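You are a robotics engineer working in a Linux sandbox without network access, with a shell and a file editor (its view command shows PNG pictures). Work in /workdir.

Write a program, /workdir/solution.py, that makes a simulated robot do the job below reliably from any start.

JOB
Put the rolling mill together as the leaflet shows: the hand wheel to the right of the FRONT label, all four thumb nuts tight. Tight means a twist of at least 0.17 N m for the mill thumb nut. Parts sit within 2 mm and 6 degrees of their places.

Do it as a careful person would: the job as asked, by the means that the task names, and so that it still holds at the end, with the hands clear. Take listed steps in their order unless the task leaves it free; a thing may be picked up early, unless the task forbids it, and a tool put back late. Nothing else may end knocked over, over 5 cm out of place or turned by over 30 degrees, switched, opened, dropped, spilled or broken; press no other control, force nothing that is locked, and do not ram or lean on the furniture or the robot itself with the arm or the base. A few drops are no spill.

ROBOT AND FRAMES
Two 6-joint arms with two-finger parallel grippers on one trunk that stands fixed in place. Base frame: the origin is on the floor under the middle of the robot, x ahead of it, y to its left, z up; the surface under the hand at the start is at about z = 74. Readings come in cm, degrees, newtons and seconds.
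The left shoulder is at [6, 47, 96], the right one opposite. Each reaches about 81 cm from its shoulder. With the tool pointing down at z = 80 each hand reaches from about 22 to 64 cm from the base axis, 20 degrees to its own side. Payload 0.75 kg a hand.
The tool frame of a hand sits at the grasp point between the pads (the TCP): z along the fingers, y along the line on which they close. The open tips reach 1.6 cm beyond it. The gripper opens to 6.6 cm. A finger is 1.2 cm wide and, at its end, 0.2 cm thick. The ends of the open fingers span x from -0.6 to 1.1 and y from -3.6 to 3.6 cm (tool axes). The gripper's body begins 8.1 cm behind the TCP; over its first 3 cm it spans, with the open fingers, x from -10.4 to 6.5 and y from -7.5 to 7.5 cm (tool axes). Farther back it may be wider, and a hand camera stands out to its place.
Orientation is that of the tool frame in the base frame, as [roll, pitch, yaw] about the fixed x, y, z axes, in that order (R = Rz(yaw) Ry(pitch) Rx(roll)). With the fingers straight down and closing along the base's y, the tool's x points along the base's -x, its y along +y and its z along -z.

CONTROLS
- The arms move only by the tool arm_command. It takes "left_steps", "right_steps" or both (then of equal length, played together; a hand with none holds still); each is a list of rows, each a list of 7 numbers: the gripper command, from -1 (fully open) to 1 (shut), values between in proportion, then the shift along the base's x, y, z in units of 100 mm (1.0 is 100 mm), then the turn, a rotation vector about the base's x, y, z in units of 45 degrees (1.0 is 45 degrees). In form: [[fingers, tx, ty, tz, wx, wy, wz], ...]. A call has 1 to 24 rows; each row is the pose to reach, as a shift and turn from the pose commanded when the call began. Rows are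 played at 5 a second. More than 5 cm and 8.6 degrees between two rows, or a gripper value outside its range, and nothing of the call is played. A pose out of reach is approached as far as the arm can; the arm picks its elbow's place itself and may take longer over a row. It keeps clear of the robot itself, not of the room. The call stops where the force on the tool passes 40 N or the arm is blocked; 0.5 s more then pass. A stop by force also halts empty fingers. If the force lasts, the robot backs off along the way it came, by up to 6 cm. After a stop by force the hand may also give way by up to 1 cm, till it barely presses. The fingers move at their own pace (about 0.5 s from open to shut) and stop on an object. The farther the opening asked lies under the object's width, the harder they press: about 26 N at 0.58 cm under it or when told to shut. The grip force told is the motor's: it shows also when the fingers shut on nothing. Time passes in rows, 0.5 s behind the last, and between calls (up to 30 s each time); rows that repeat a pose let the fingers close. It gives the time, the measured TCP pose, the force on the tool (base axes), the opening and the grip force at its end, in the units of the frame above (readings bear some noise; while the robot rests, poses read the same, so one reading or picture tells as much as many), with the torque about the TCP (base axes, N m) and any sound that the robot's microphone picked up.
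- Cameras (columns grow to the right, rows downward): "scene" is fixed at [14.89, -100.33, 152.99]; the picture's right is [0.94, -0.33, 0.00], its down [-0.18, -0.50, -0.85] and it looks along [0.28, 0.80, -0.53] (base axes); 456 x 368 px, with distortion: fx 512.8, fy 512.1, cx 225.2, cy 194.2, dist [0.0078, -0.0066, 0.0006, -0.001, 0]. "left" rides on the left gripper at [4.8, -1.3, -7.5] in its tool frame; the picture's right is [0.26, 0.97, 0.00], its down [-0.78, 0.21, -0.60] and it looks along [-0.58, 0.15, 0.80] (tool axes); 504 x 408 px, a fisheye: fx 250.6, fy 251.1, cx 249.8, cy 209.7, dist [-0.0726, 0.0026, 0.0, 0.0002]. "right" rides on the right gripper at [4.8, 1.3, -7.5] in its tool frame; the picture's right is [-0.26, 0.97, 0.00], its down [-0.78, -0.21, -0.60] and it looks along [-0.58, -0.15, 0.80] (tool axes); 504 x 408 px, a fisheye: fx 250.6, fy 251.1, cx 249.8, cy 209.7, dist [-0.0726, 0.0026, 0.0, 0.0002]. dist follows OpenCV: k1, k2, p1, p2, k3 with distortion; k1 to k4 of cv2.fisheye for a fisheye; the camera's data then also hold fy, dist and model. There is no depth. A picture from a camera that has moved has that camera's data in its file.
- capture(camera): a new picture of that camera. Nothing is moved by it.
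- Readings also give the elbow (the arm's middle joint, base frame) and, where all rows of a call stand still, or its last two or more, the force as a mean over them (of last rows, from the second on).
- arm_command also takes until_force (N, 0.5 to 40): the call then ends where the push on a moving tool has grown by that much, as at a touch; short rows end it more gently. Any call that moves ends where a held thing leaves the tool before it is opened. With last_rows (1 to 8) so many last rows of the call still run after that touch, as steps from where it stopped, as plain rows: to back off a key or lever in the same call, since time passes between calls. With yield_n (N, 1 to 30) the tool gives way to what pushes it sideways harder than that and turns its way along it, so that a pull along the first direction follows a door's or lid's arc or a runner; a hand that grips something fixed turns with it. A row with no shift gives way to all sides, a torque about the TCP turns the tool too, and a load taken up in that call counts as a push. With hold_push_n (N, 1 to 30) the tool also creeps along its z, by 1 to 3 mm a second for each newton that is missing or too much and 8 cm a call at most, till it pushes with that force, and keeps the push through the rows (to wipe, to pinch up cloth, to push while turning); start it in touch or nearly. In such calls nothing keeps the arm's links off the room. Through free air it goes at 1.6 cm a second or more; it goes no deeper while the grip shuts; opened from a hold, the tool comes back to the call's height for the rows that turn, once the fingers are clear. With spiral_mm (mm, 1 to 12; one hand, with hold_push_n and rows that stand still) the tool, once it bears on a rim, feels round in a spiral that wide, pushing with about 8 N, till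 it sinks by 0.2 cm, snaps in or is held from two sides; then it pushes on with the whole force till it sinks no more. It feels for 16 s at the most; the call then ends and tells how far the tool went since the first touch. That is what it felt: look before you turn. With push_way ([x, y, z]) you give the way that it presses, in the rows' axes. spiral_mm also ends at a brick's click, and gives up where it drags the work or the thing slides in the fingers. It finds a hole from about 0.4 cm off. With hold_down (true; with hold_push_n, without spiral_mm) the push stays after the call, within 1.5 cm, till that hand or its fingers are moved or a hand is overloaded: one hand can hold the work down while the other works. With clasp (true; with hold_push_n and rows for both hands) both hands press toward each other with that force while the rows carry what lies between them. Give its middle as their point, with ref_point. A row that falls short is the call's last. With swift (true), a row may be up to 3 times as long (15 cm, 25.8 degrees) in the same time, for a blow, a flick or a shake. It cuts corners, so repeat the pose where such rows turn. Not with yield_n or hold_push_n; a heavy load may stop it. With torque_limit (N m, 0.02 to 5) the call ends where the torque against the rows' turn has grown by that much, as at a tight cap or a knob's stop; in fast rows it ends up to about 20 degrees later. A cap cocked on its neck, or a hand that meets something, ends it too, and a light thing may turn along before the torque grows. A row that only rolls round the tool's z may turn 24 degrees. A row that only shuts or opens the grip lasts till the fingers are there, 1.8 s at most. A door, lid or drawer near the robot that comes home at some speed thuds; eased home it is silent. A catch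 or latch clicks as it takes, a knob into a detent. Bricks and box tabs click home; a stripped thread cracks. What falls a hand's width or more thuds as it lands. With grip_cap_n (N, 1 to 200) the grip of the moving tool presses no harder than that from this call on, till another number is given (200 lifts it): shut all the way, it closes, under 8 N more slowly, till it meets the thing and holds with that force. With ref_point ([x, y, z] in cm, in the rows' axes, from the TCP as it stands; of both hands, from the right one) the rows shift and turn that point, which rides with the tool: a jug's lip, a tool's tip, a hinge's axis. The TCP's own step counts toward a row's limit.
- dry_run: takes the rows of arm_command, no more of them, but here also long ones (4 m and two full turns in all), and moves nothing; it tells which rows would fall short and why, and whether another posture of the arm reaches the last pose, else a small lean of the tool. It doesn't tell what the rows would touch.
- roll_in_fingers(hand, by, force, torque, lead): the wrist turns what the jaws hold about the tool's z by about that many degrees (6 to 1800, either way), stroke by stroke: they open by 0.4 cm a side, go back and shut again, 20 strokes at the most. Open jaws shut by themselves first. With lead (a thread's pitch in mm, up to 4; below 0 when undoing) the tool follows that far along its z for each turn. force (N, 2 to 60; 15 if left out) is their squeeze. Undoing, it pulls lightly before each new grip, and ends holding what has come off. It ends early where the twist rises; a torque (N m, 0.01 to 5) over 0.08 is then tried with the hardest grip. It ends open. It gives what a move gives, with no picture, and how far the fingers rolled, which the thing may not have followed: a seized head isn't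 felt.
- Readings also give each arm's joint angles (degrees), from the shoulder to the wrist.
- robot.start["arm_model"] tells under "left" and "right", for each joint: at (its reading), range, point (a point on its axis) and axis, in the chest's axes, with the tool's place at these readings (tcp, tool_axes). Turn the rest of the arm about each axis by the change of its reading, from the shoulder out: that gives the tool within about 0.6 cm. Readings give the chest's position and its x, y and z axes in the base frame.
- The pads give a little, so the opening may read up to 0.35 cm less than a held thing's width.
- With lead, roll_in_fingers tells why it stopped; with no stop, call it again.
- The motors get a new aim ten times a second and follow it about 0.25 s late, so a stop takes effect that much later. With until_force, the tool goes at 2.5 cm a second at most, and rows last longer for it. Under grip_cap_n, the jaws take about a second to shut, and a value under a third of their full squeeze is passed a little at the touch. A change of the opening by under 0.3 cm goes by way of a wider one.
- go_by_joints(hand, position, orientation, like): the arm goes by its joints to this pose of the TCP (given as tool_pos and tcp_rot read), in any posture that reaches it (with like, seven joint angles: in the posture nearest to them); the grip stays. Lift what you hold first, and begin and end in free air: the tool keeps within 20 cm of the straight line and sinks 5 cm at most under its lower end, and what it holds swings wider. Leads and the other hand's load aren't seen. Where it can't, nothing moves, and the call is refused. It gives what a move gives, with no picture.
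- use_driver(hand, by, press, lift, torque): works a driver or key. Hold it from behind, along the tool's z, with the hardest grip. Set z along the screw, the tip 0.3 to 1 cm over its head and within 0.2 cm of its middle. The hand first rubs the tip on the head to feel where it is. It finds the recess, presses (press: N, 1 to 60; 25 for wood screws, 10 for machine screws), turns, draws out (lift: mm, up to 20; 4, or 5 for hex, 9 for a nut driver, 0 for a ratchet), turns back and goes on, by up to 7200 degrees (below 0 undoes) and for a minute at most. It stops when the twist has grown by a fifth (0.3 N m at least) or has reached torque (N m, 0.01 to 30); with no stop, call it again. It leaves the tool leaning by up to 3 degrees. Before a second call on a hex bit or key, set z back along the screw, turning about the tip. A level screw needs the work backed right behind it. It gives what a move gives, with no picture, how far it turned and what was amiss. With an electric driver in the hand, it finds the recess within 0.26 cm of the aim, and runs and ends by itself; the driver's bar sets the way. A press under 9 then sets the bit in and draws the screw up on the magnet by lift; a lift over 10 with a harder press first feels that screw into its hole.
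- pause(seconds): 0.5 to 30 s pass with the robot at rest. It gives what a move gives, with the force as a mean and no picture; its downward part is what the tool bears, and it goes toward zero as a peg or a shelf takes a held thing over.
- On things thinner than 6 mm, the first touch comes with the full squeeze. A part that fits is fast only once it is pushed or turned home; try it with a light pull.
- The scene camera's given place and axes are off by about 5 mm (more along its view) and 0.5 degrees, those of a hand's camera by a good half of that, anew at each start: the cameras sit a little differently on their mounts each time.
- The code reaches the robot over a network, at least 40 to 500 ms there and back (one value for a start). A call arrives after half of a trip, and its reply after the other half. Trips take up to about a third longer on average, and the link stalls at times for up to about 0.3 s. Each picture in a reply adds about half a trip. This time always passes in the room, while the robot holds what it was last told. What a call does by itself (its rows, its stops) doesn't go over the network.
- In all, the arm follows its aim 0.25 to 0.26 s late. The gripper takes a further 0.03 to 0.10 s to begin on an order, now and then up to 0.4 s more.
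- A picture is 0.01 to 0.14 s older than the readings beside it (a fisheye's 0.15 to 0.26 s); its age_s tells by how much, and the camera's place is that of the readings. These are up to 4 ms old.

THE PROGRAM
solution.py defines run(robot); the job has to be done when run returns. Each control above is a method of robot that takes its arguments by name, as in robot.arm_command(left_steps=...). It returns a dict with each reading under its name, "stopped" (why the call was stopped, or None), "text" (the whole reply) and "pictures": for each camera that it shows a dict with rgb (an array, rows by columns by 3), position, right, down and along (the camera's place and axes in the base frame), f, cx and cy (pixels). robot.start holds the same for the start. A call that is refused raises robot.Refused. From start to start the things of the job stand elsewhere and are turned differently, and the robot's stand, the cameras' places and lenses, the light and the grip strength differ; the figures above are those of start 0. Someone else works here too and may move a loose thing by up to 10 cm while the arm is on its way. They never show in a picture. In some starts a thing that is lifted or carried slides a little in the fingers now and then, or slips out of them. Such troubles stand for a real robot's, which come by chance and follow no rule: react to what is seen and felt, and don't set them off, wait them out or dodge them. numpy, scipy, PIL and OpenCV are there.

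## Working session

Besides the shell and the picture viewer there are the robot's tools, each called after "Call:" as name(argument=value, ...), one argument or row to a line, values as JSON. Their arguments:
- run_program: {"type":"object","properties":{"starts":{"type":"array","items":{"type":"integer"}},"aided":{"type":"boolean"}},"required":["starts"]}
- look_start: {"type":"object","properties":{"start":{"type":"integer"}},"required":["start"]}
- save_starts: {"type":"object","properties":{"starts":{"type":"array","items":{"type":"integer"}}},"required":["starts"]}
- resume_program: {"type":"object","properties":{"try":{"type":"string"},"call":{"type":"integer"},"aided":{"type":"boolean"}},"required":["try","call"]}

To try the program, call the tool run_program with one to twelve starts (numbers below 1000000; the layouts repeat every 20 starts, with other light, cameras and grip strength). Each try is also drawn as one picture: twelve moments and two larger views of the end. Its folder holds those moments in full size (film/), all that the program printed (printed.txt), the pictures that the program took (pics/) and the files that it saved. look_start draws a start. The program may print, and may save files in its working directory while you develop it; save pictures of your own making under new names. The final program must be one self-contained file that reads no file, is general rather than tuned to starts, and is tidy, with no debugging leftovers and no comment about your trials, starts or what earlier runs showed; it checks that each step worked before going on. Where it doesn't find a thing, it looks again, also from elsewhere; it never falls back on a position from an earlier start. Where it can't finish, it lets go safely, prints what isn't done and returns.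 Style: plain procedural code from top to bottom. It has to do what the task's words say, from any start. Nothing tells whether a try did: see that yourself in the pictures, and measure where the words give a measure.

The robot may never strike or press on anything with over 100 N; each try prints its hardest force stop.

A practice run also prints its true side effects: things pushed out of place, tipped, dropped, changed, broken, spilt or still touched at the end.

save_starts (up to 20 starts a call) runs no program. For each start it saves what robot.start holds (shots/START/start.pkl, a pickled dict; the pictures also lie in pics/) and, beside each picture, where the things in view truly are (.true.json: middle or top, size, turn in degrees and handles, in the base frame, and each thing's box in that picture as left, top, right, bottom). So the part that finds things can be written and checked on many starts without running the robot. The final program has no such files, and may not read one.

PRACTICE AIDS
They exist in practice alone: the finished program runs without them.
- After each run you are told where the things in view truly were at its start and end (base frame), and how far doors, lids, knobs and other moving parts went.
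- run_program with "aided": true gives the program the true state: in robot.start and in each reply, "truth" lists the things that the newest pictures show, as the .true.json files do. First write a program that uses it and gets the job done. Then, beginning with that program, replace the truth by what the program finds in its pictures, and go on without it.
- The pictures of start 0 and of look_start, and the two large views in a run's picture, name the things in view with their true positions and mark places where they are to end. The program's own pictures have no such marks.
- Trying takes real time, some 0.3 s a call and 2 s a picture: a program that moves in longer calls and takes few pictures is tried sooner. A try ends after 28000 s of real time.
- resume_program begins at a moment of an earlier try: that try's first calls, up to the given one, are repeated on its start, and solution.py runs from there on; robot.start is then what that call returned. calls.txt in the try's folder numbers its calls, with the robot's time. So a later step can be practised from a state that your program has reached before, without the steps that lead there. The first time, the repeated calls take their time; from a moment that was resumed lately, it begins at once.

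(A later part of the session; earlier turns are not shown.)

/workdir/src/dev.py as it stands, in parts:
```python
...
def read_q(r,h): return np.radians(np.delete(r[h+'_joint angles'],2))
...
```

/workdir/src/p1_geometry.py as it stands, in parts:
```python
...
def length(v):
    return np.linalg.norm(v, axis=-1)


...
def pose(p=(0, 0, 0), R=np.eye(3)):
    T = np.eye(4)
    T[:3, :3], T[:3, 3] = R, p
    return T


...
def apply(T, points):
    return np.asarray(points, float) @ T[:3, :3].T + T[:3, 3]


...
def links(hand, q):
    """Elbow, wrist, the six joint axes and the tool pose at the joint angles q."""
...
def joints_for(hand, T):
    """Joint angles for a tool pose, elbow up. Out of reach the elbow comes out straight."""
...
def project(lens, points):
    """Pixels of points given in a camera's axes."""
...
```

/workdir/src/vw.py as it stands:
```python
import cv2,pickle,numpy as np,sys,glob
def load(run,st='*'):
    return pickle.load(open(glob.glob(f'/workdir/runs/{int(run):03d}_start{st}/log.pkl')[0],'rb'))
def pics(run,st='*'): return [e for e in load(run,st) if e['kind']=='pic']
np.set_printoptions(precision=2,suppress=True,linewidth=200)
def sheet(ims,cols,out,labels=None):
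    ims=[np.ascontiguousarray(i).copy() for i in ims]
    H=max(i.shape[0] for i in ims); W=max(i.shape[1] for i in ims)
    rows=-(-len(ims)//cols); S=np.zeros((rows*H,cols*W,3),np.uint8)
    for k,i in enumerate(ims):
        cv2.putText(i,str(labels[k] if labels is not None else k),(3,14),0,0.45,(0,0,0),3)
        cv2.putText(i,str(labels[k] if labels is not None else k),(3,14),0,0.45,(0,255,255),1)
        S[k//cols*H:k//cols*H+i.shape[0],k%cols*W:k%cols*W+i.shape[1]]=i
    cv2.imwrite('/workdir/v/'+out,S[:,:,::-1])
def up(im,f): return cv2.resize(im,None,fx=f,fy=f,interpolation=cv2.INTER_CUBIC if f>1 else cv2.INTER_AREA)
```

View /workdir/v/a.png

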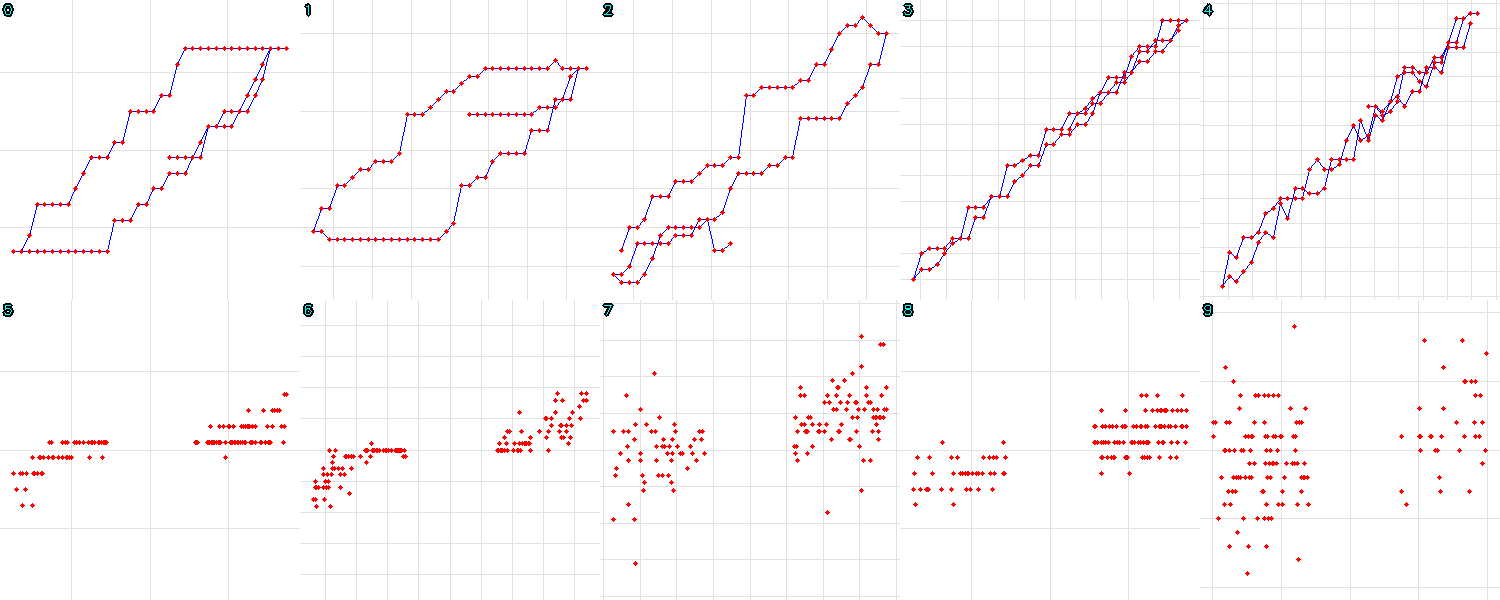

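```bash
cd /workdir/src && python -c "
from dev import *
L=load(10,19); h='left'
R=[e for e in L if e.get('tag')=='ramp']
def tau(r):
    qr=read_q(r,h); el,wr,ax,T=links(h,qr);p=T[:3,3]
    J=np.array([np.r_[np.cross(x,p-o)/100,x] for x,o in zip(ax,[SHOULDER[h]]*2+[el]+[wr]*3)])
    return J@np.r_[r[h+'_force'],r[h+'_wrist_torque']]
for a,e in list(zip(R,R[1:]))[14:50]:
    print(((read_q(e['r'],h)-read_q(a['r'],h))/DEG*10).round().astype(int),((read_q(e['r'],h)-joints_for(h,e['cmd']))/DEG).round(1),tau(e['r'])[:5])
print(e['r']['text'])
"; python t4.py | grep -v '^ *\[' | cut -c1-250
```

```text
[0 0 0 1 0 0] [-0.2  0.   0.9 -0.2 -0.5 -0.4] [-0.26  0.35  1.6  -0.2   1.35]
[ 0  0 -1  0  0  0] [-0.2  0.1  0.7 -0.1 -0.3 -0.3] [-0.17  0.62  2.56 -0.19  2.06]
[ 0  0  0  0 -1  0] [-0.1  0.2  0.6  0.1 -0.3 -0.1] [-0.22  0.37  2.   -0.13  1.71]
[0 0 0 0 0 0] [-0.1  0.3  0.5  0.2 -0.1  0. ] [ 0.1  -0.08  1.12  0.08  1.13]
[ 0  1  1 -5 -5  0] [-0.   0.5  0.5 -0.1 -0.5  0.2] [ 0.13 -0.97 -1.97  0.1  -1.29]
[ 0 -1  2  0 -4 -2] [ 0.   0.5  0.6  0.  -0.7  0.1] [-0.57 -0.79 -2.69 -0.15 -2.04]
[ 0  0  3  0  0 -1] [ 0.1  0.6  0.8  0.2 -0.6  0.2] [ 0.17 -0.66 -1.2   0.14 -0.83]
[ 0  0  1 -2 -5  0] [ 0.1  0.7  0.8  0.1 -0.9  0.3] [ 0.01 -1.   -3.19  0.07 -2.38]
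[ 0  0  0 -4  1 -2] [ 0.2  0.8  0.7 -0.1 -0.7  0.3] [ 0.07  0.19 -0.84  0.11 -0.91]
[ 0  0  0  0  2 -2] [ 0.2  0.9  0.6  0.  -0.3  0.2] [0.36 1.53 1.29 0.22 0.35]
[ 0  0  0  0  0 -1] [ 0.3  1.   0.5  0.2 -0.2  0.3] [-0.04  0.62 -0.2   0.07 -0.53]
[ 0  0  0 -3 -1  0] [ 0.3  1.1  0.4  0.  -0.1  0.4] [ 0.37  0.48 -0.12  0.24 -0.37]
[ 0  0  1 -1 -5 -1] [ 0.4  1.2  0.4  0.1 -0.5  0.5] [ 0.23  0.19 -1.81  0.2  -1.74]
[ 0  0  0 -2 -2 -4] [ 0.4  1.3  0.3  0.  -0.5  0.2] [ 0.09 -0.9  -3.43  0.11 -2.67]
[-1 -1  1 -1  1 -2] [ 0.4  1.3  0.3  0.1 -0.3  0.2] [-0.22  0.72 -0.91  0.04 -1.26]
[-2  0  3  0 -6 -2] [ 0.2  1.4  0.5  0.2 -0.7  0.1] [ 0.53 -0.69 -4.    0.33 -3.28]
[ 0 -1  2 -3 -1  0] [ 0.3  1.4  0.6  0.  -0.7  0.3] [ 0.67 -0.9  -4.2   0.31 -3.36]
[-1 -1  0  0  3 -1] [ 0.2  1.4  0.5  0.2 -0.2  0.3] [-0.08  1.66  1.21  0.05  0.22]
[ 0  0  0  0 -3 -1] [ 0.3  1.5  0.4  0.3 -0.4  0.4] [ 0.38 -0.01 -2.3   0.22 -2.12]
[ 0 -1  0 -5 -5 -5] [ 0.3  1.5  0.3 -0.  -0.7  0. ] [ 0.46 -0.85 -4.21  0.23 -3.37]
[ 0 -1  1  0 -1  0] [ 0.4  1.5  0.3  0.1 -0.7  0.2] [ 0.25 -0.11 -2.64  0.19 -2.33]
[-2 -1  0 -1  0 -2] [ 0.2  1.5  0.2  0.2 -0.5  0.1] [ 0.29 -0.14 -3.23  0.19 -2.93]
[ 0  0  1 -1  2 -1] [ 0.3  1.6  0.2  0.2 -0.2  0.2] [ 0.31  0.23 -1.59  0.22 -1.56]
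[-1  0  0  0 -2 -1] [ 0.2  1.7  0.1  0.4 -0.2  0.2] [-0.01 -0.39 -3.01  0.06 -2.5 ]
[ 0 -5  5 -6 -6  0] [ 0.3  1.3  0.5 -0.1 -0.7  0.4] [ 0.07 -1.39 -4.45  0.06 -3.32]
[ 0 -1  0  0  0  0] [ 0.3  1.3  0.4  0.1 -0.5  0.5] [ 0.3   0.   -2.94  0.14 -2.69]
[-1  0  0 -2  0 -5] [ 0.3  1.4  0.3  0.  -0.4  0.2] [ 0.14  0.07 -2.2   0.14 -2.11]
[-1  0  0  0  0 -2] [ 0.2  1.5  0.2  0.2 -0.2  0.1] [ 0.43 -0.1  -2.34  0.23 -2.04]
[-1 -1  0  0 -2 -1] [ 0.2  1.5  0.1  0.3 -0.3  0.2] [ 0.03  0.01 -2.65  0.08 -2.41]
[ 0  0  0 -6 -1  0] [ 0.2  1.6 -0.  -0.1 -0.2  0.3] [ 0.46  0.01 -2.73  0.16 -2.43]
[ 0 -1  2  0 -4  0] [ 0.3  1.6  0.1  0.  -0.5  0.5] [ 0.48 -0.14 -2.79  0.11 -2.47]
[ 0 -1  1 -2 -1 -5] [ 0.3  1.6  0.1 -0.  -0.4  0.1] [ 0.45 -0.65 -3.86  0.23 -3.13]
[ 0  0  1  0  0 -1] [ 0.4  1.7  0.1  0.1 -0.3  0.2] [-0.19 -0.93 -4.05 -0.03 -3.15]
[-2 -3  3  0 -4 -2] [ 0.2  1.5  0.3  0.3 -0.5  0.1] [ 0.07 -0.68 -4.05  0.05 -3.35]
[-1  0  0 -1  1 -1] [ 0.2  1.6  0.2  0.3 -0.3  0.2] [ 0.76  0.12 -2.18  0.33 -2.09]
[ 0 -3  4 -5 -7 -1] [ 0.2  1.4  0.5 -0.  -0.8  0.2] [-0.29 -0.63 -3.84 -0.07 -3.06]
clock: 50.4
left_tool_pos: [50.3, 17.27, 91.31]
left_tcp_rot: [178.6, 3.2, 177.5]
left_force: [13.5, -8.6, 0.0]
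left_wrist_torque: [0.01, 0.15, 0.08]
left_finger_gap: 6.6
left_finger_force: 0.0
left_joint angles: [35.0, 37.7, 0.0, 61.6, -3.0, 78.8, 33.0]
left_elbow: [24.92, 33.81, 116.1]
right_tool_pos: [30.12, -25.07, 100.78]
right_tcp_rot: [178.6, -0.6, -137.6]
right_force: [0.6, 0.7, -0.5]
right_wrist_torque: [0.0, 0.01, -0.05]
right_finger_gap: 6.6
right_finger_force: 0.1
right_joint angles: [41.5, -4.9, 0.0, 105.8, 1.4, 79.8, -1.2]
right_elbow: [8.5, -44.82, 126.4]
left joints allow a turn about the tool's z of: [200.0, -140.0]
chest position: [-0.0, 0.01, 96.0]
chest axes: [[1.0, 0.0, 0.0], [0.0, 1.0, 0.0], [0.0, 0.0, 1.0]]
39 l | -0.12 -0.17 ~0.28 [-0.12 0.42 ~0.34]| 0.08 -0.56 ~0.40 [0.53 -0.68 ~0.47]| 0.82 -0.75 ~0.84 [0.78 0.27 ~0.78]| 0.29 ~0.80 [0.27 1.98 ~0.76]| -0.17 -0.30 ~0.65 [-0.15 -0.21 ~0.57]| -0.34 0.43 ~0.65 [-0.30 -2.28 ~0.73]
39 r | -0.37 -0.22 ~0.30 [-0.45 0.36 ~0.35]| 0.92 -0.65 ~1.07 [1.17 -0.11 ~1.55]| -0.75 -0.03 ~2.15 [-1.23 -0.10 ~3.03]| 1.29 ~0.53 [1.30 -0.24 ~0.53]| 1.12 -0.27 ~1.72 [1.45 0.22 ~2.19]| -0.79 -0.07 ~0.38 [-0.79 0.69 ~0.37]
25 l | -0.36 -0.22 ~0.35 [-0.34 0.60 ~0.37]| 0.25 -0.47 ~0.40 [0.54 -0.43 ~0.49]| 0.58 -0.42 ~0.74 [0.53 0.13 ~0.71]| 1.02 ~0.81 [1.02 2.88 ~0.77]| 0.02 -0.22 ~0.63 [0.15 -0.09 ~0.67]| -0.93 0.13 ~0.89 [-0.87 -0.13 ~0.87]
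25 r | -0.51 -0.27 ~0.33 [-0.53 0.83 ~0.34]| 0.41 -0.31 ~0.91 [0.47 0.13 ~0.95]| -0.75 0.10 ~1.57 [-0.51 -0.03 ~1.47]| 1.23 ~0.72 [1.20 -1.26 ~0.70]| 1.10 0.25 ~1.37 [1.10 0.12 ~1.34]| -0.89 -0.30 ~0.55 [-0.95 4.89 ~0.55]
47 l | -0.42 -0.17 ~0.39 [-0.37 0.72 ~0.34]| 0.42 -0.52 ~0.36 [0.53 -0.20 ~0.65]| 0.37 -0.33 ~0.62 [0.37 0.09 ~0.63]| 0.98 ~0.77 [0.97 -0.33 ~0.77]| 0.40 -0.20 ~0.75 [0.38 0.05 ~0.74]| -0.91 -0.15 ~0.91 [-0.87 1.30 ~0.88]
47 r | -0.29 -0.21 ~0.32 [-0.28 0.38 ~0.35]| 0.54 -0.46 ~0.65 [0.50 0.03 ~0.89]| 0.16 -0.14 ~1.24 [0.23 0.08 ~1.15]| 0.88 ~0.76 [0.94 0.73 ~0.75]| 0.39 -0.53 ~0.96 [0.38 0.04 ~1.07]| -0.71 0.06 ~0.65 [-0.74 0.27 ~0.65]
114 l | -0.16 -0.24 ~0.35 [-0.18 0.72 ~0.34]| 0.30 -0.48 ~0.37 [0.40 -0.15 ~0.63]| 0.56 -0.26 ~0.60 [0.54 0.08 ~0.58]| 0.43 ~0.86 [0.44 -0.64 ~0.85]| 0.06 -0.07 ~0.43 [-0.02 0.01 ~0.48]| -0.37 -0.01 ~0.84 [-0.37 2.27 ~0.78]
114 r | -0.40 -0.12 ~0.35 [-0.33 0.70 ~0.30]| 0.36 -0.68 ~0.54 [0.52 -0.09 ~0.92]| 0.01 -0.60 ~0.99 [-0.07 0.23 ~0.93]| 1.08 ~0.72 [1.02 -0.93 ~0.71]| 0.85 -0.38 ~1.11 [0.83 -0.10 ~1.13]| -0.92 0.01 ~0.65 [-0.94 1.19 ~0.68]
```

```bash
cd /workdir/src && cat >> vw.py <<'E'
def plot(series,w=500,h=220,dots=False):
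    im=np.full((h,w,3),255,np.uint8); A=np.vstack([np.c_[x,y] for x,y in series]); lo,hi=A.min(0),A.max(0)+1e-9
    for k,(x,y) in enumerate(series):
        p=((np.c_[x,y]-lo)/(hi-lo)*[w-20,20-h]+[10,h-10]).astype(np.int32); c=[(220,0,0),(0,150,0),(0,0,220),(200,0,200),(0,160,160),(120,120,0)][k%6]
        if not dots: cv2.polylines(im,[p],False,c)
        for a in p: cv2.circle(im,tuple(a.tolist()),2,c,-1)
    cv2.putText(im,'x %.2f..%.2f y %.2f..%.2f'%(lo[0],hi[0],lo[1],hi[1]),(40,12),0,.4,(0,0,0)); return im
E
python -c "
from dev import *
L=load(10,19); h='left'
R=[e for e in L if e.get('tag')=='ramp']
Q=np.array([read_q(e['r'],h) for e in R])/DEG; C=np.array([joints_for(h,e['cmd']) for e in R])/DEG
d=C[:,1]-C[0,1]
sheet([plot([(d[s],(Q-C)[s,j]) for s in (slice(0,16),slice(15,51),slice(50,None))]) for j in range(6)],3,'a.png')
"
```

```text
(no output)
```

View /workdir/v/a.png

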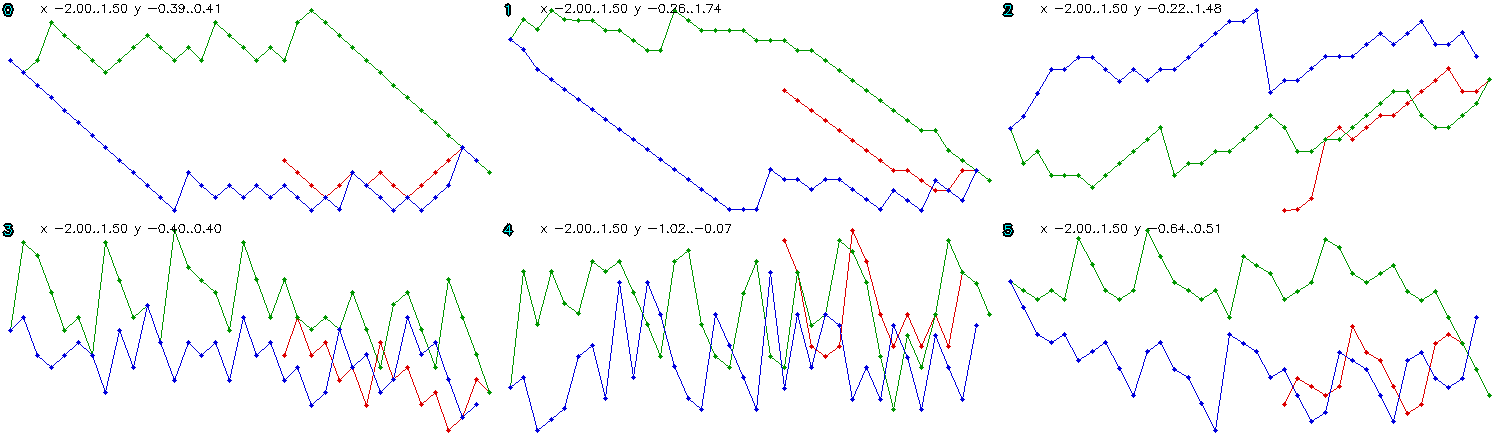

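```bash
cd /workdir/src && python -c "
from dev import *
h='left'
for e in load(8):
    if e.get('tag') in ('zero','ax2'): print(e['tag'],e['r'][h+'_tool_pos'],(read_q(e['r'],h)/DEG).round(1)[:5],e['r'][h+'_force'],e['r'][h+'_wrist_torque'])
" | head -24; python -c "
from dev import *
ims=[]
for st,ks in ((24,('yoke','handle')),(38,('gear','nut'))):
    for k in ks:
        ims+=[up(p['pic']['rgb'][::-1,::-1][130:380,110:410] if k=='yoke' else p['pic']['rgb'][::-1,::-1][185:335,160:340],1.5 if k=='yoke' else 2.5) for p in pics(10,st) if p['tag']==k and p['h']=='right'][:4]
sheet(ims,4,'a.png')
"
```

```text
zero [49.2, 16.19, 91.32] [35.6 39.2 58.9 -0.1 82.5] [-11.4, 9.7, -2.1] [-0.11, -0.03, -0.08]
zero [49.21, 16.18, 91.33] [35.6 39.2 58.8 -0.1 82.5] [-11.5, 8.7, -1.1] [-0.07, -0.05, -0.08]
zero [49.21, 16.16, 91.34] [35.6 39.2 58.8 -0.1 82.5] [-10.2, 8.3, -0.6] [-0.11, 0.0, -0.09]
zero [49.22, 16.15, 91.34] [35.6 39.2 58.8 -0.1 82.5] [-10.8, 7.6, -1.6] [-0.08, -0.04, -0.07]
zero [49.23, 16.11, 91.35] [35.6 39.2 58.7 -0.1 82.5] [-10.1, 7.3, -1.8] [-0.05, -0.07, -0.07]
zero [49.24, 16.1, 91.36] [35.6 39.2 58.7 -0.1 82.6] [-10.4, 7.2, -2.0] [-0.1, -0.05, -0.06]
ax2 [48.62, 15.88, 91.29] [36.2 38.6 59.9 -0.2 82.3] [-9.9, 6.9, -2.2] [-0.03, -0.08, 0.08]
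ax2 [48.59, 15.91, 91.32] [36.2 38.6 59.8 -0.2 82.5] [-9.6, 7.2, -1.7] [-0.04, -0.05, 0.06]
ax2 [48.6, 15.91, 91.34] [36.2 38.6 59.8 -0.2 82.5] [-2.3, 1.4, -1.0] [-0.06, -0.03, 0.08]
ax2 [48.6, 15.95, 91.39] [36.2 38.6 59.7 -0.2 82.7] [-8.6, 6.1, -3.5] [-0.03, -0.03, 0.08]
ax2 [48.57, 15.98, 91.41] [36.2 38.6 59.7 -0.2 82.8] [-7.5, 5.3, -3.0] [-0.05, -0.06, 0.04]
ax2 [48.59, 15.97, 91.42] [36.2 38.6 59.7 -0.2 82.8] [-7.1, 3.5, -3.2] [-0.07, -0.05, 0.08]
ax2 [48.65, 15.92, 91.77] [36.2 38.6 59.  -0.2 83.3] [-6.9, 4.3, -2.0] [0.03, -0.03, 0.0]
ax2 [48.67, 15.9, 91.78] [36.2 38.6 59.  -0.1 83.3] [-2.5, 0.9, -1.4] [0.04, -0.08, -0.07]
ax2 [48.65, 15.93, 91.79] [36.1 38.6 59.  -0.1 83.4] [-4.7, 2.7, -2.2] [-0.02, -0.1, -0.06]
ax2 [48.63, 15.95, 91.81] [36.1 38.6 58.9 -0.1 83.5] [-2.3, 1.5, -2.3] [-0.02, -0.09, -0.06]
ax2 [48.61, 15.99, 91.84] [36.1 38.6 58.9 -0.1 83.7] [-4.0, 1.9, -2.9] [-0.04, -0.13, -0.04]
ax2 [48.62, 15.98, 92.01] [36.1 38.6 58.5 -0.1 84.1] [-6.7, 4.4, -4.1] [-0.03, -0.09, -0.08]
ax2 [48.63, 15.97, 92.04] [36.1 38.6 58.5 -0.1 84.1] [-6.0, 5.0, -2.9] [0.08, 0.04, -0.09]
ax2 [48.71, 15.93, 92.07] [36.1 38.6 58.5 -0.1 83.9] [-1.7, 0.1, -1.8] [0.09, 0.02, -0.02]
ax2 [48.8, 15.85, 92.06] [36.1 38.6 58.5 -0.1 83.5] [2.3, -2.6, 0.3] [0.07, 0.06, -0.03]
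ax2 [48.86, 15.8, 92.06] [36.1 38.6 58.5 -0.1 83.3] [6.3, -5.9, 2.5] [0.1, 0.02, -0.03]
ax2 [48.88, 15.83, 91.97] [36.1 38.6 58.6 -0.1 83.1] [3.8, -3.2, 0.6] [0.03, -0.05, -0.02]
ax2 [48.9, 15.85, 91.91] [36.1 38.6 58.8 -0.1 83. ] [5.9, -6.3, 1.3] [0.08, 0.03, -0.05]
```

View /workdir/v/a.png

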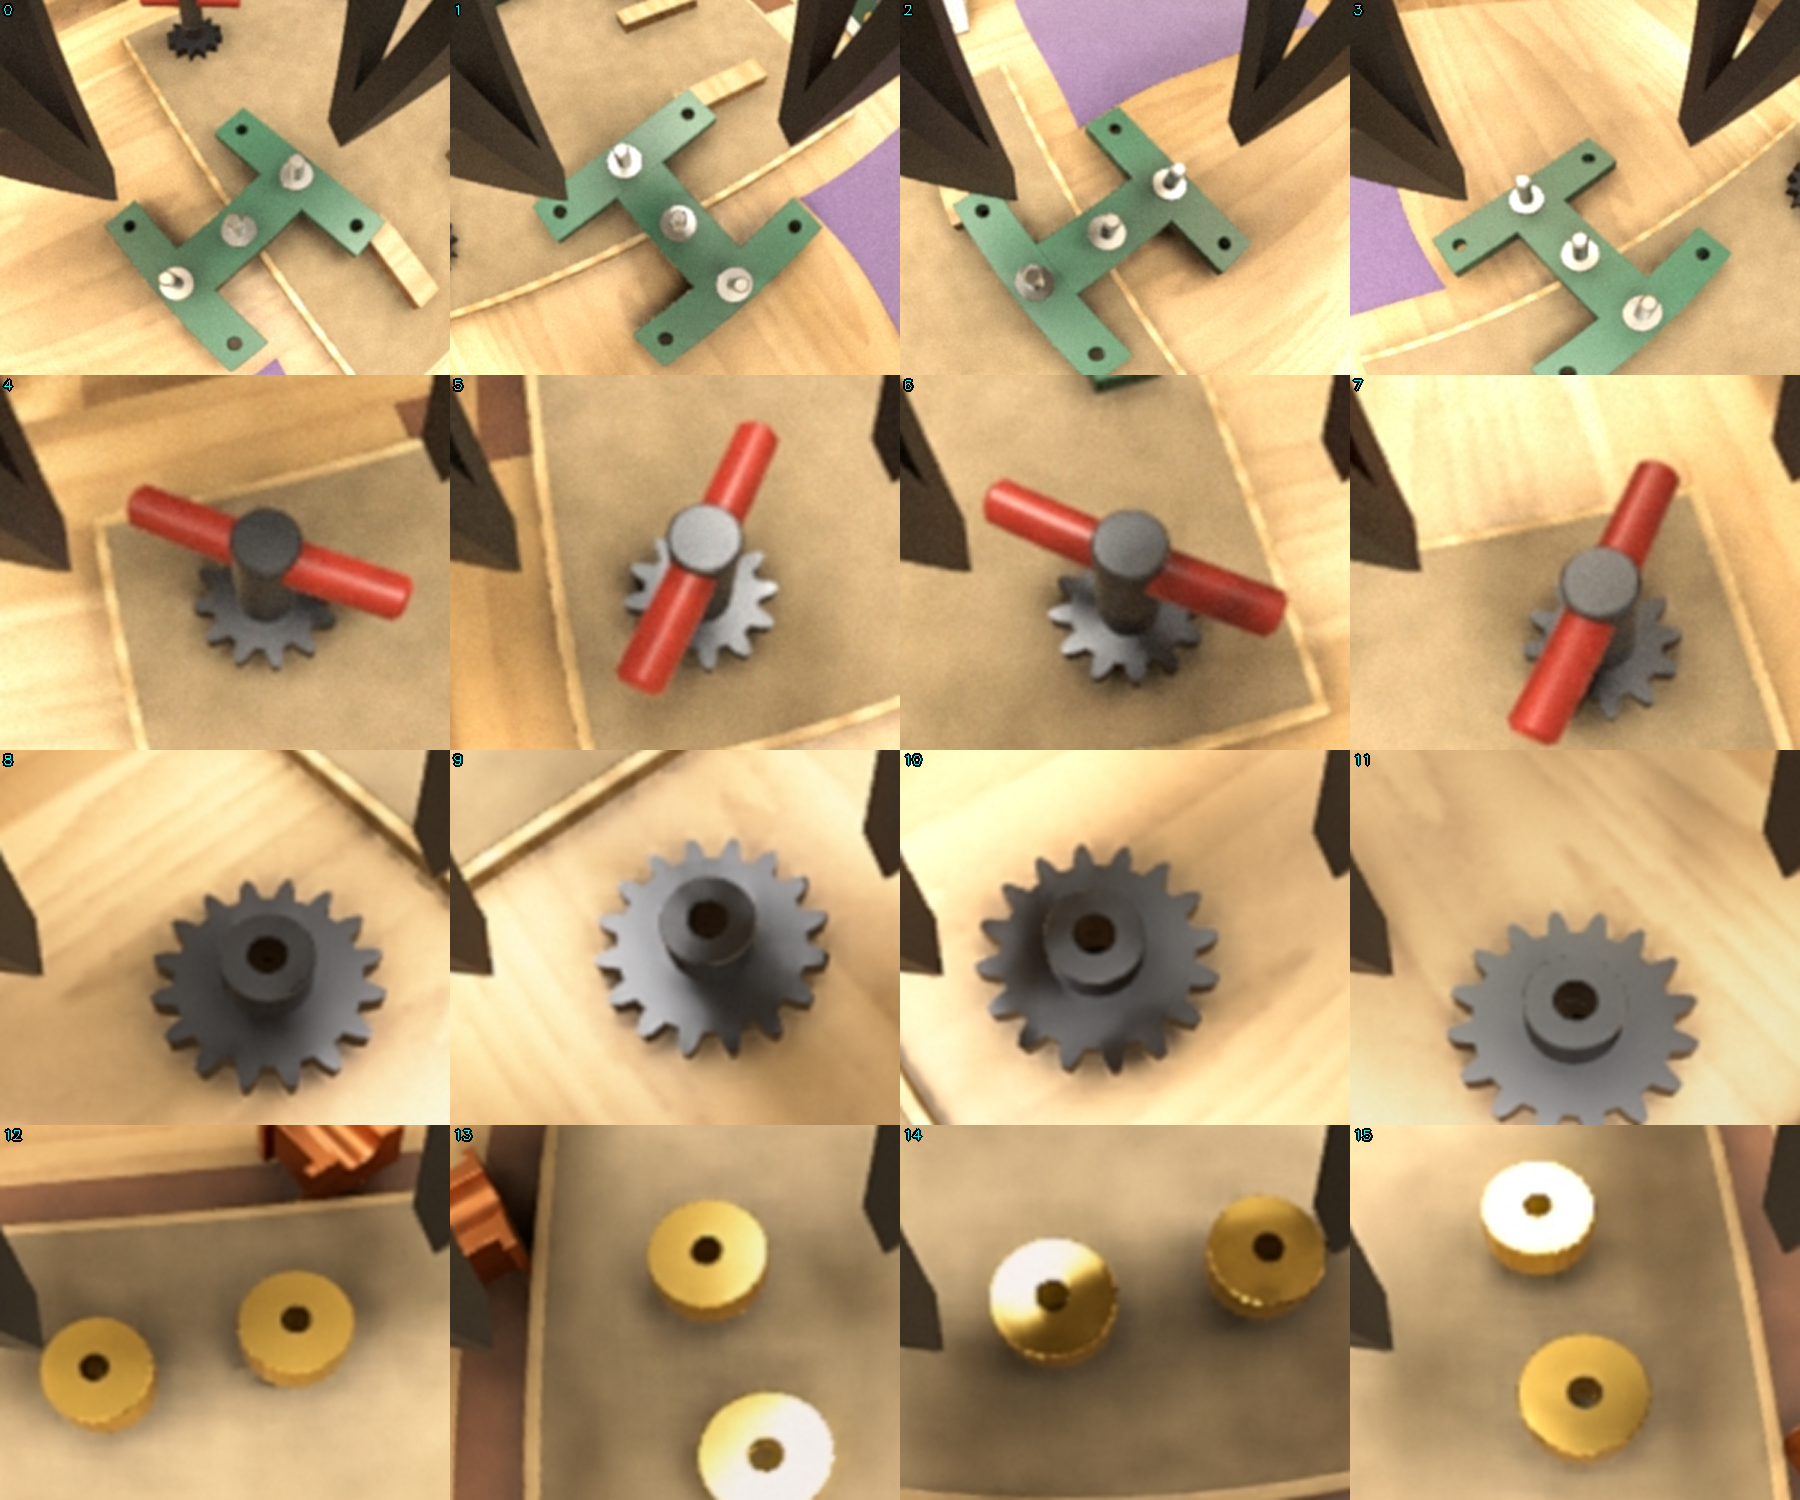

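```bash
cd /workdir/src && python -c "
from dev import *
ims=[];lab=[]
def crops(kindname,n,rad,lowview,size=300):
    C=[]
    for st in (24,31,38):
        for p in pics(10,st):
            pic=p['pic']; Cm=pose(pic['position'],np.array([pic['right'],pic['down'],pic['along']]).T)
            for t in p['truth'] or []:
                if t['name']==kindname:
                    d=np.subtract(t['centre'],pic['position']); uv=project(pic,apply(inv(Cm),t['centre']))
                    if not(length(uv-[250,209])<190 and (uv[1]<130 or (abs(uv[0]-250)<60 and uv[1]<330))): continue
                    el=np.degrees(np.arcsin(-d[2]/length(d)))
                    C.append((length(d)*(1+max(0,el-25)/12*lowview),pic['rgb'],uv,length(d),el))
    for _,im,uv,d,el in sorted(C,key=lambda c:c[0])[:n]:
        r=int(250*rad/d+10); ims.append(cv2.resize(cv2.getRectSubPix(im,(2*r,2*r),tuple(uv)),(size,size),interpolation=cv2.INTER_CUBIC)[::-1,::-1]); lab.append('%d cm %d deg'%(d,el))
crops('mill thumb nut',3,1.6,3);crops('adjusting gear',1,3,3);crops('mill yoke',1,6,3);crops('gap handle',1,4,3)
crops('bronze bearing block',3,2.2,0);crops('double bearing block',3,2.4,0);crops('double bearing block',2,2.4,1);crops('blue bearing cap',2,2.2,1);crops('hand wheel roller',2,6,0)
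sheet(ims,6,'a.png',lab)
"
```

```text
(no output)
```

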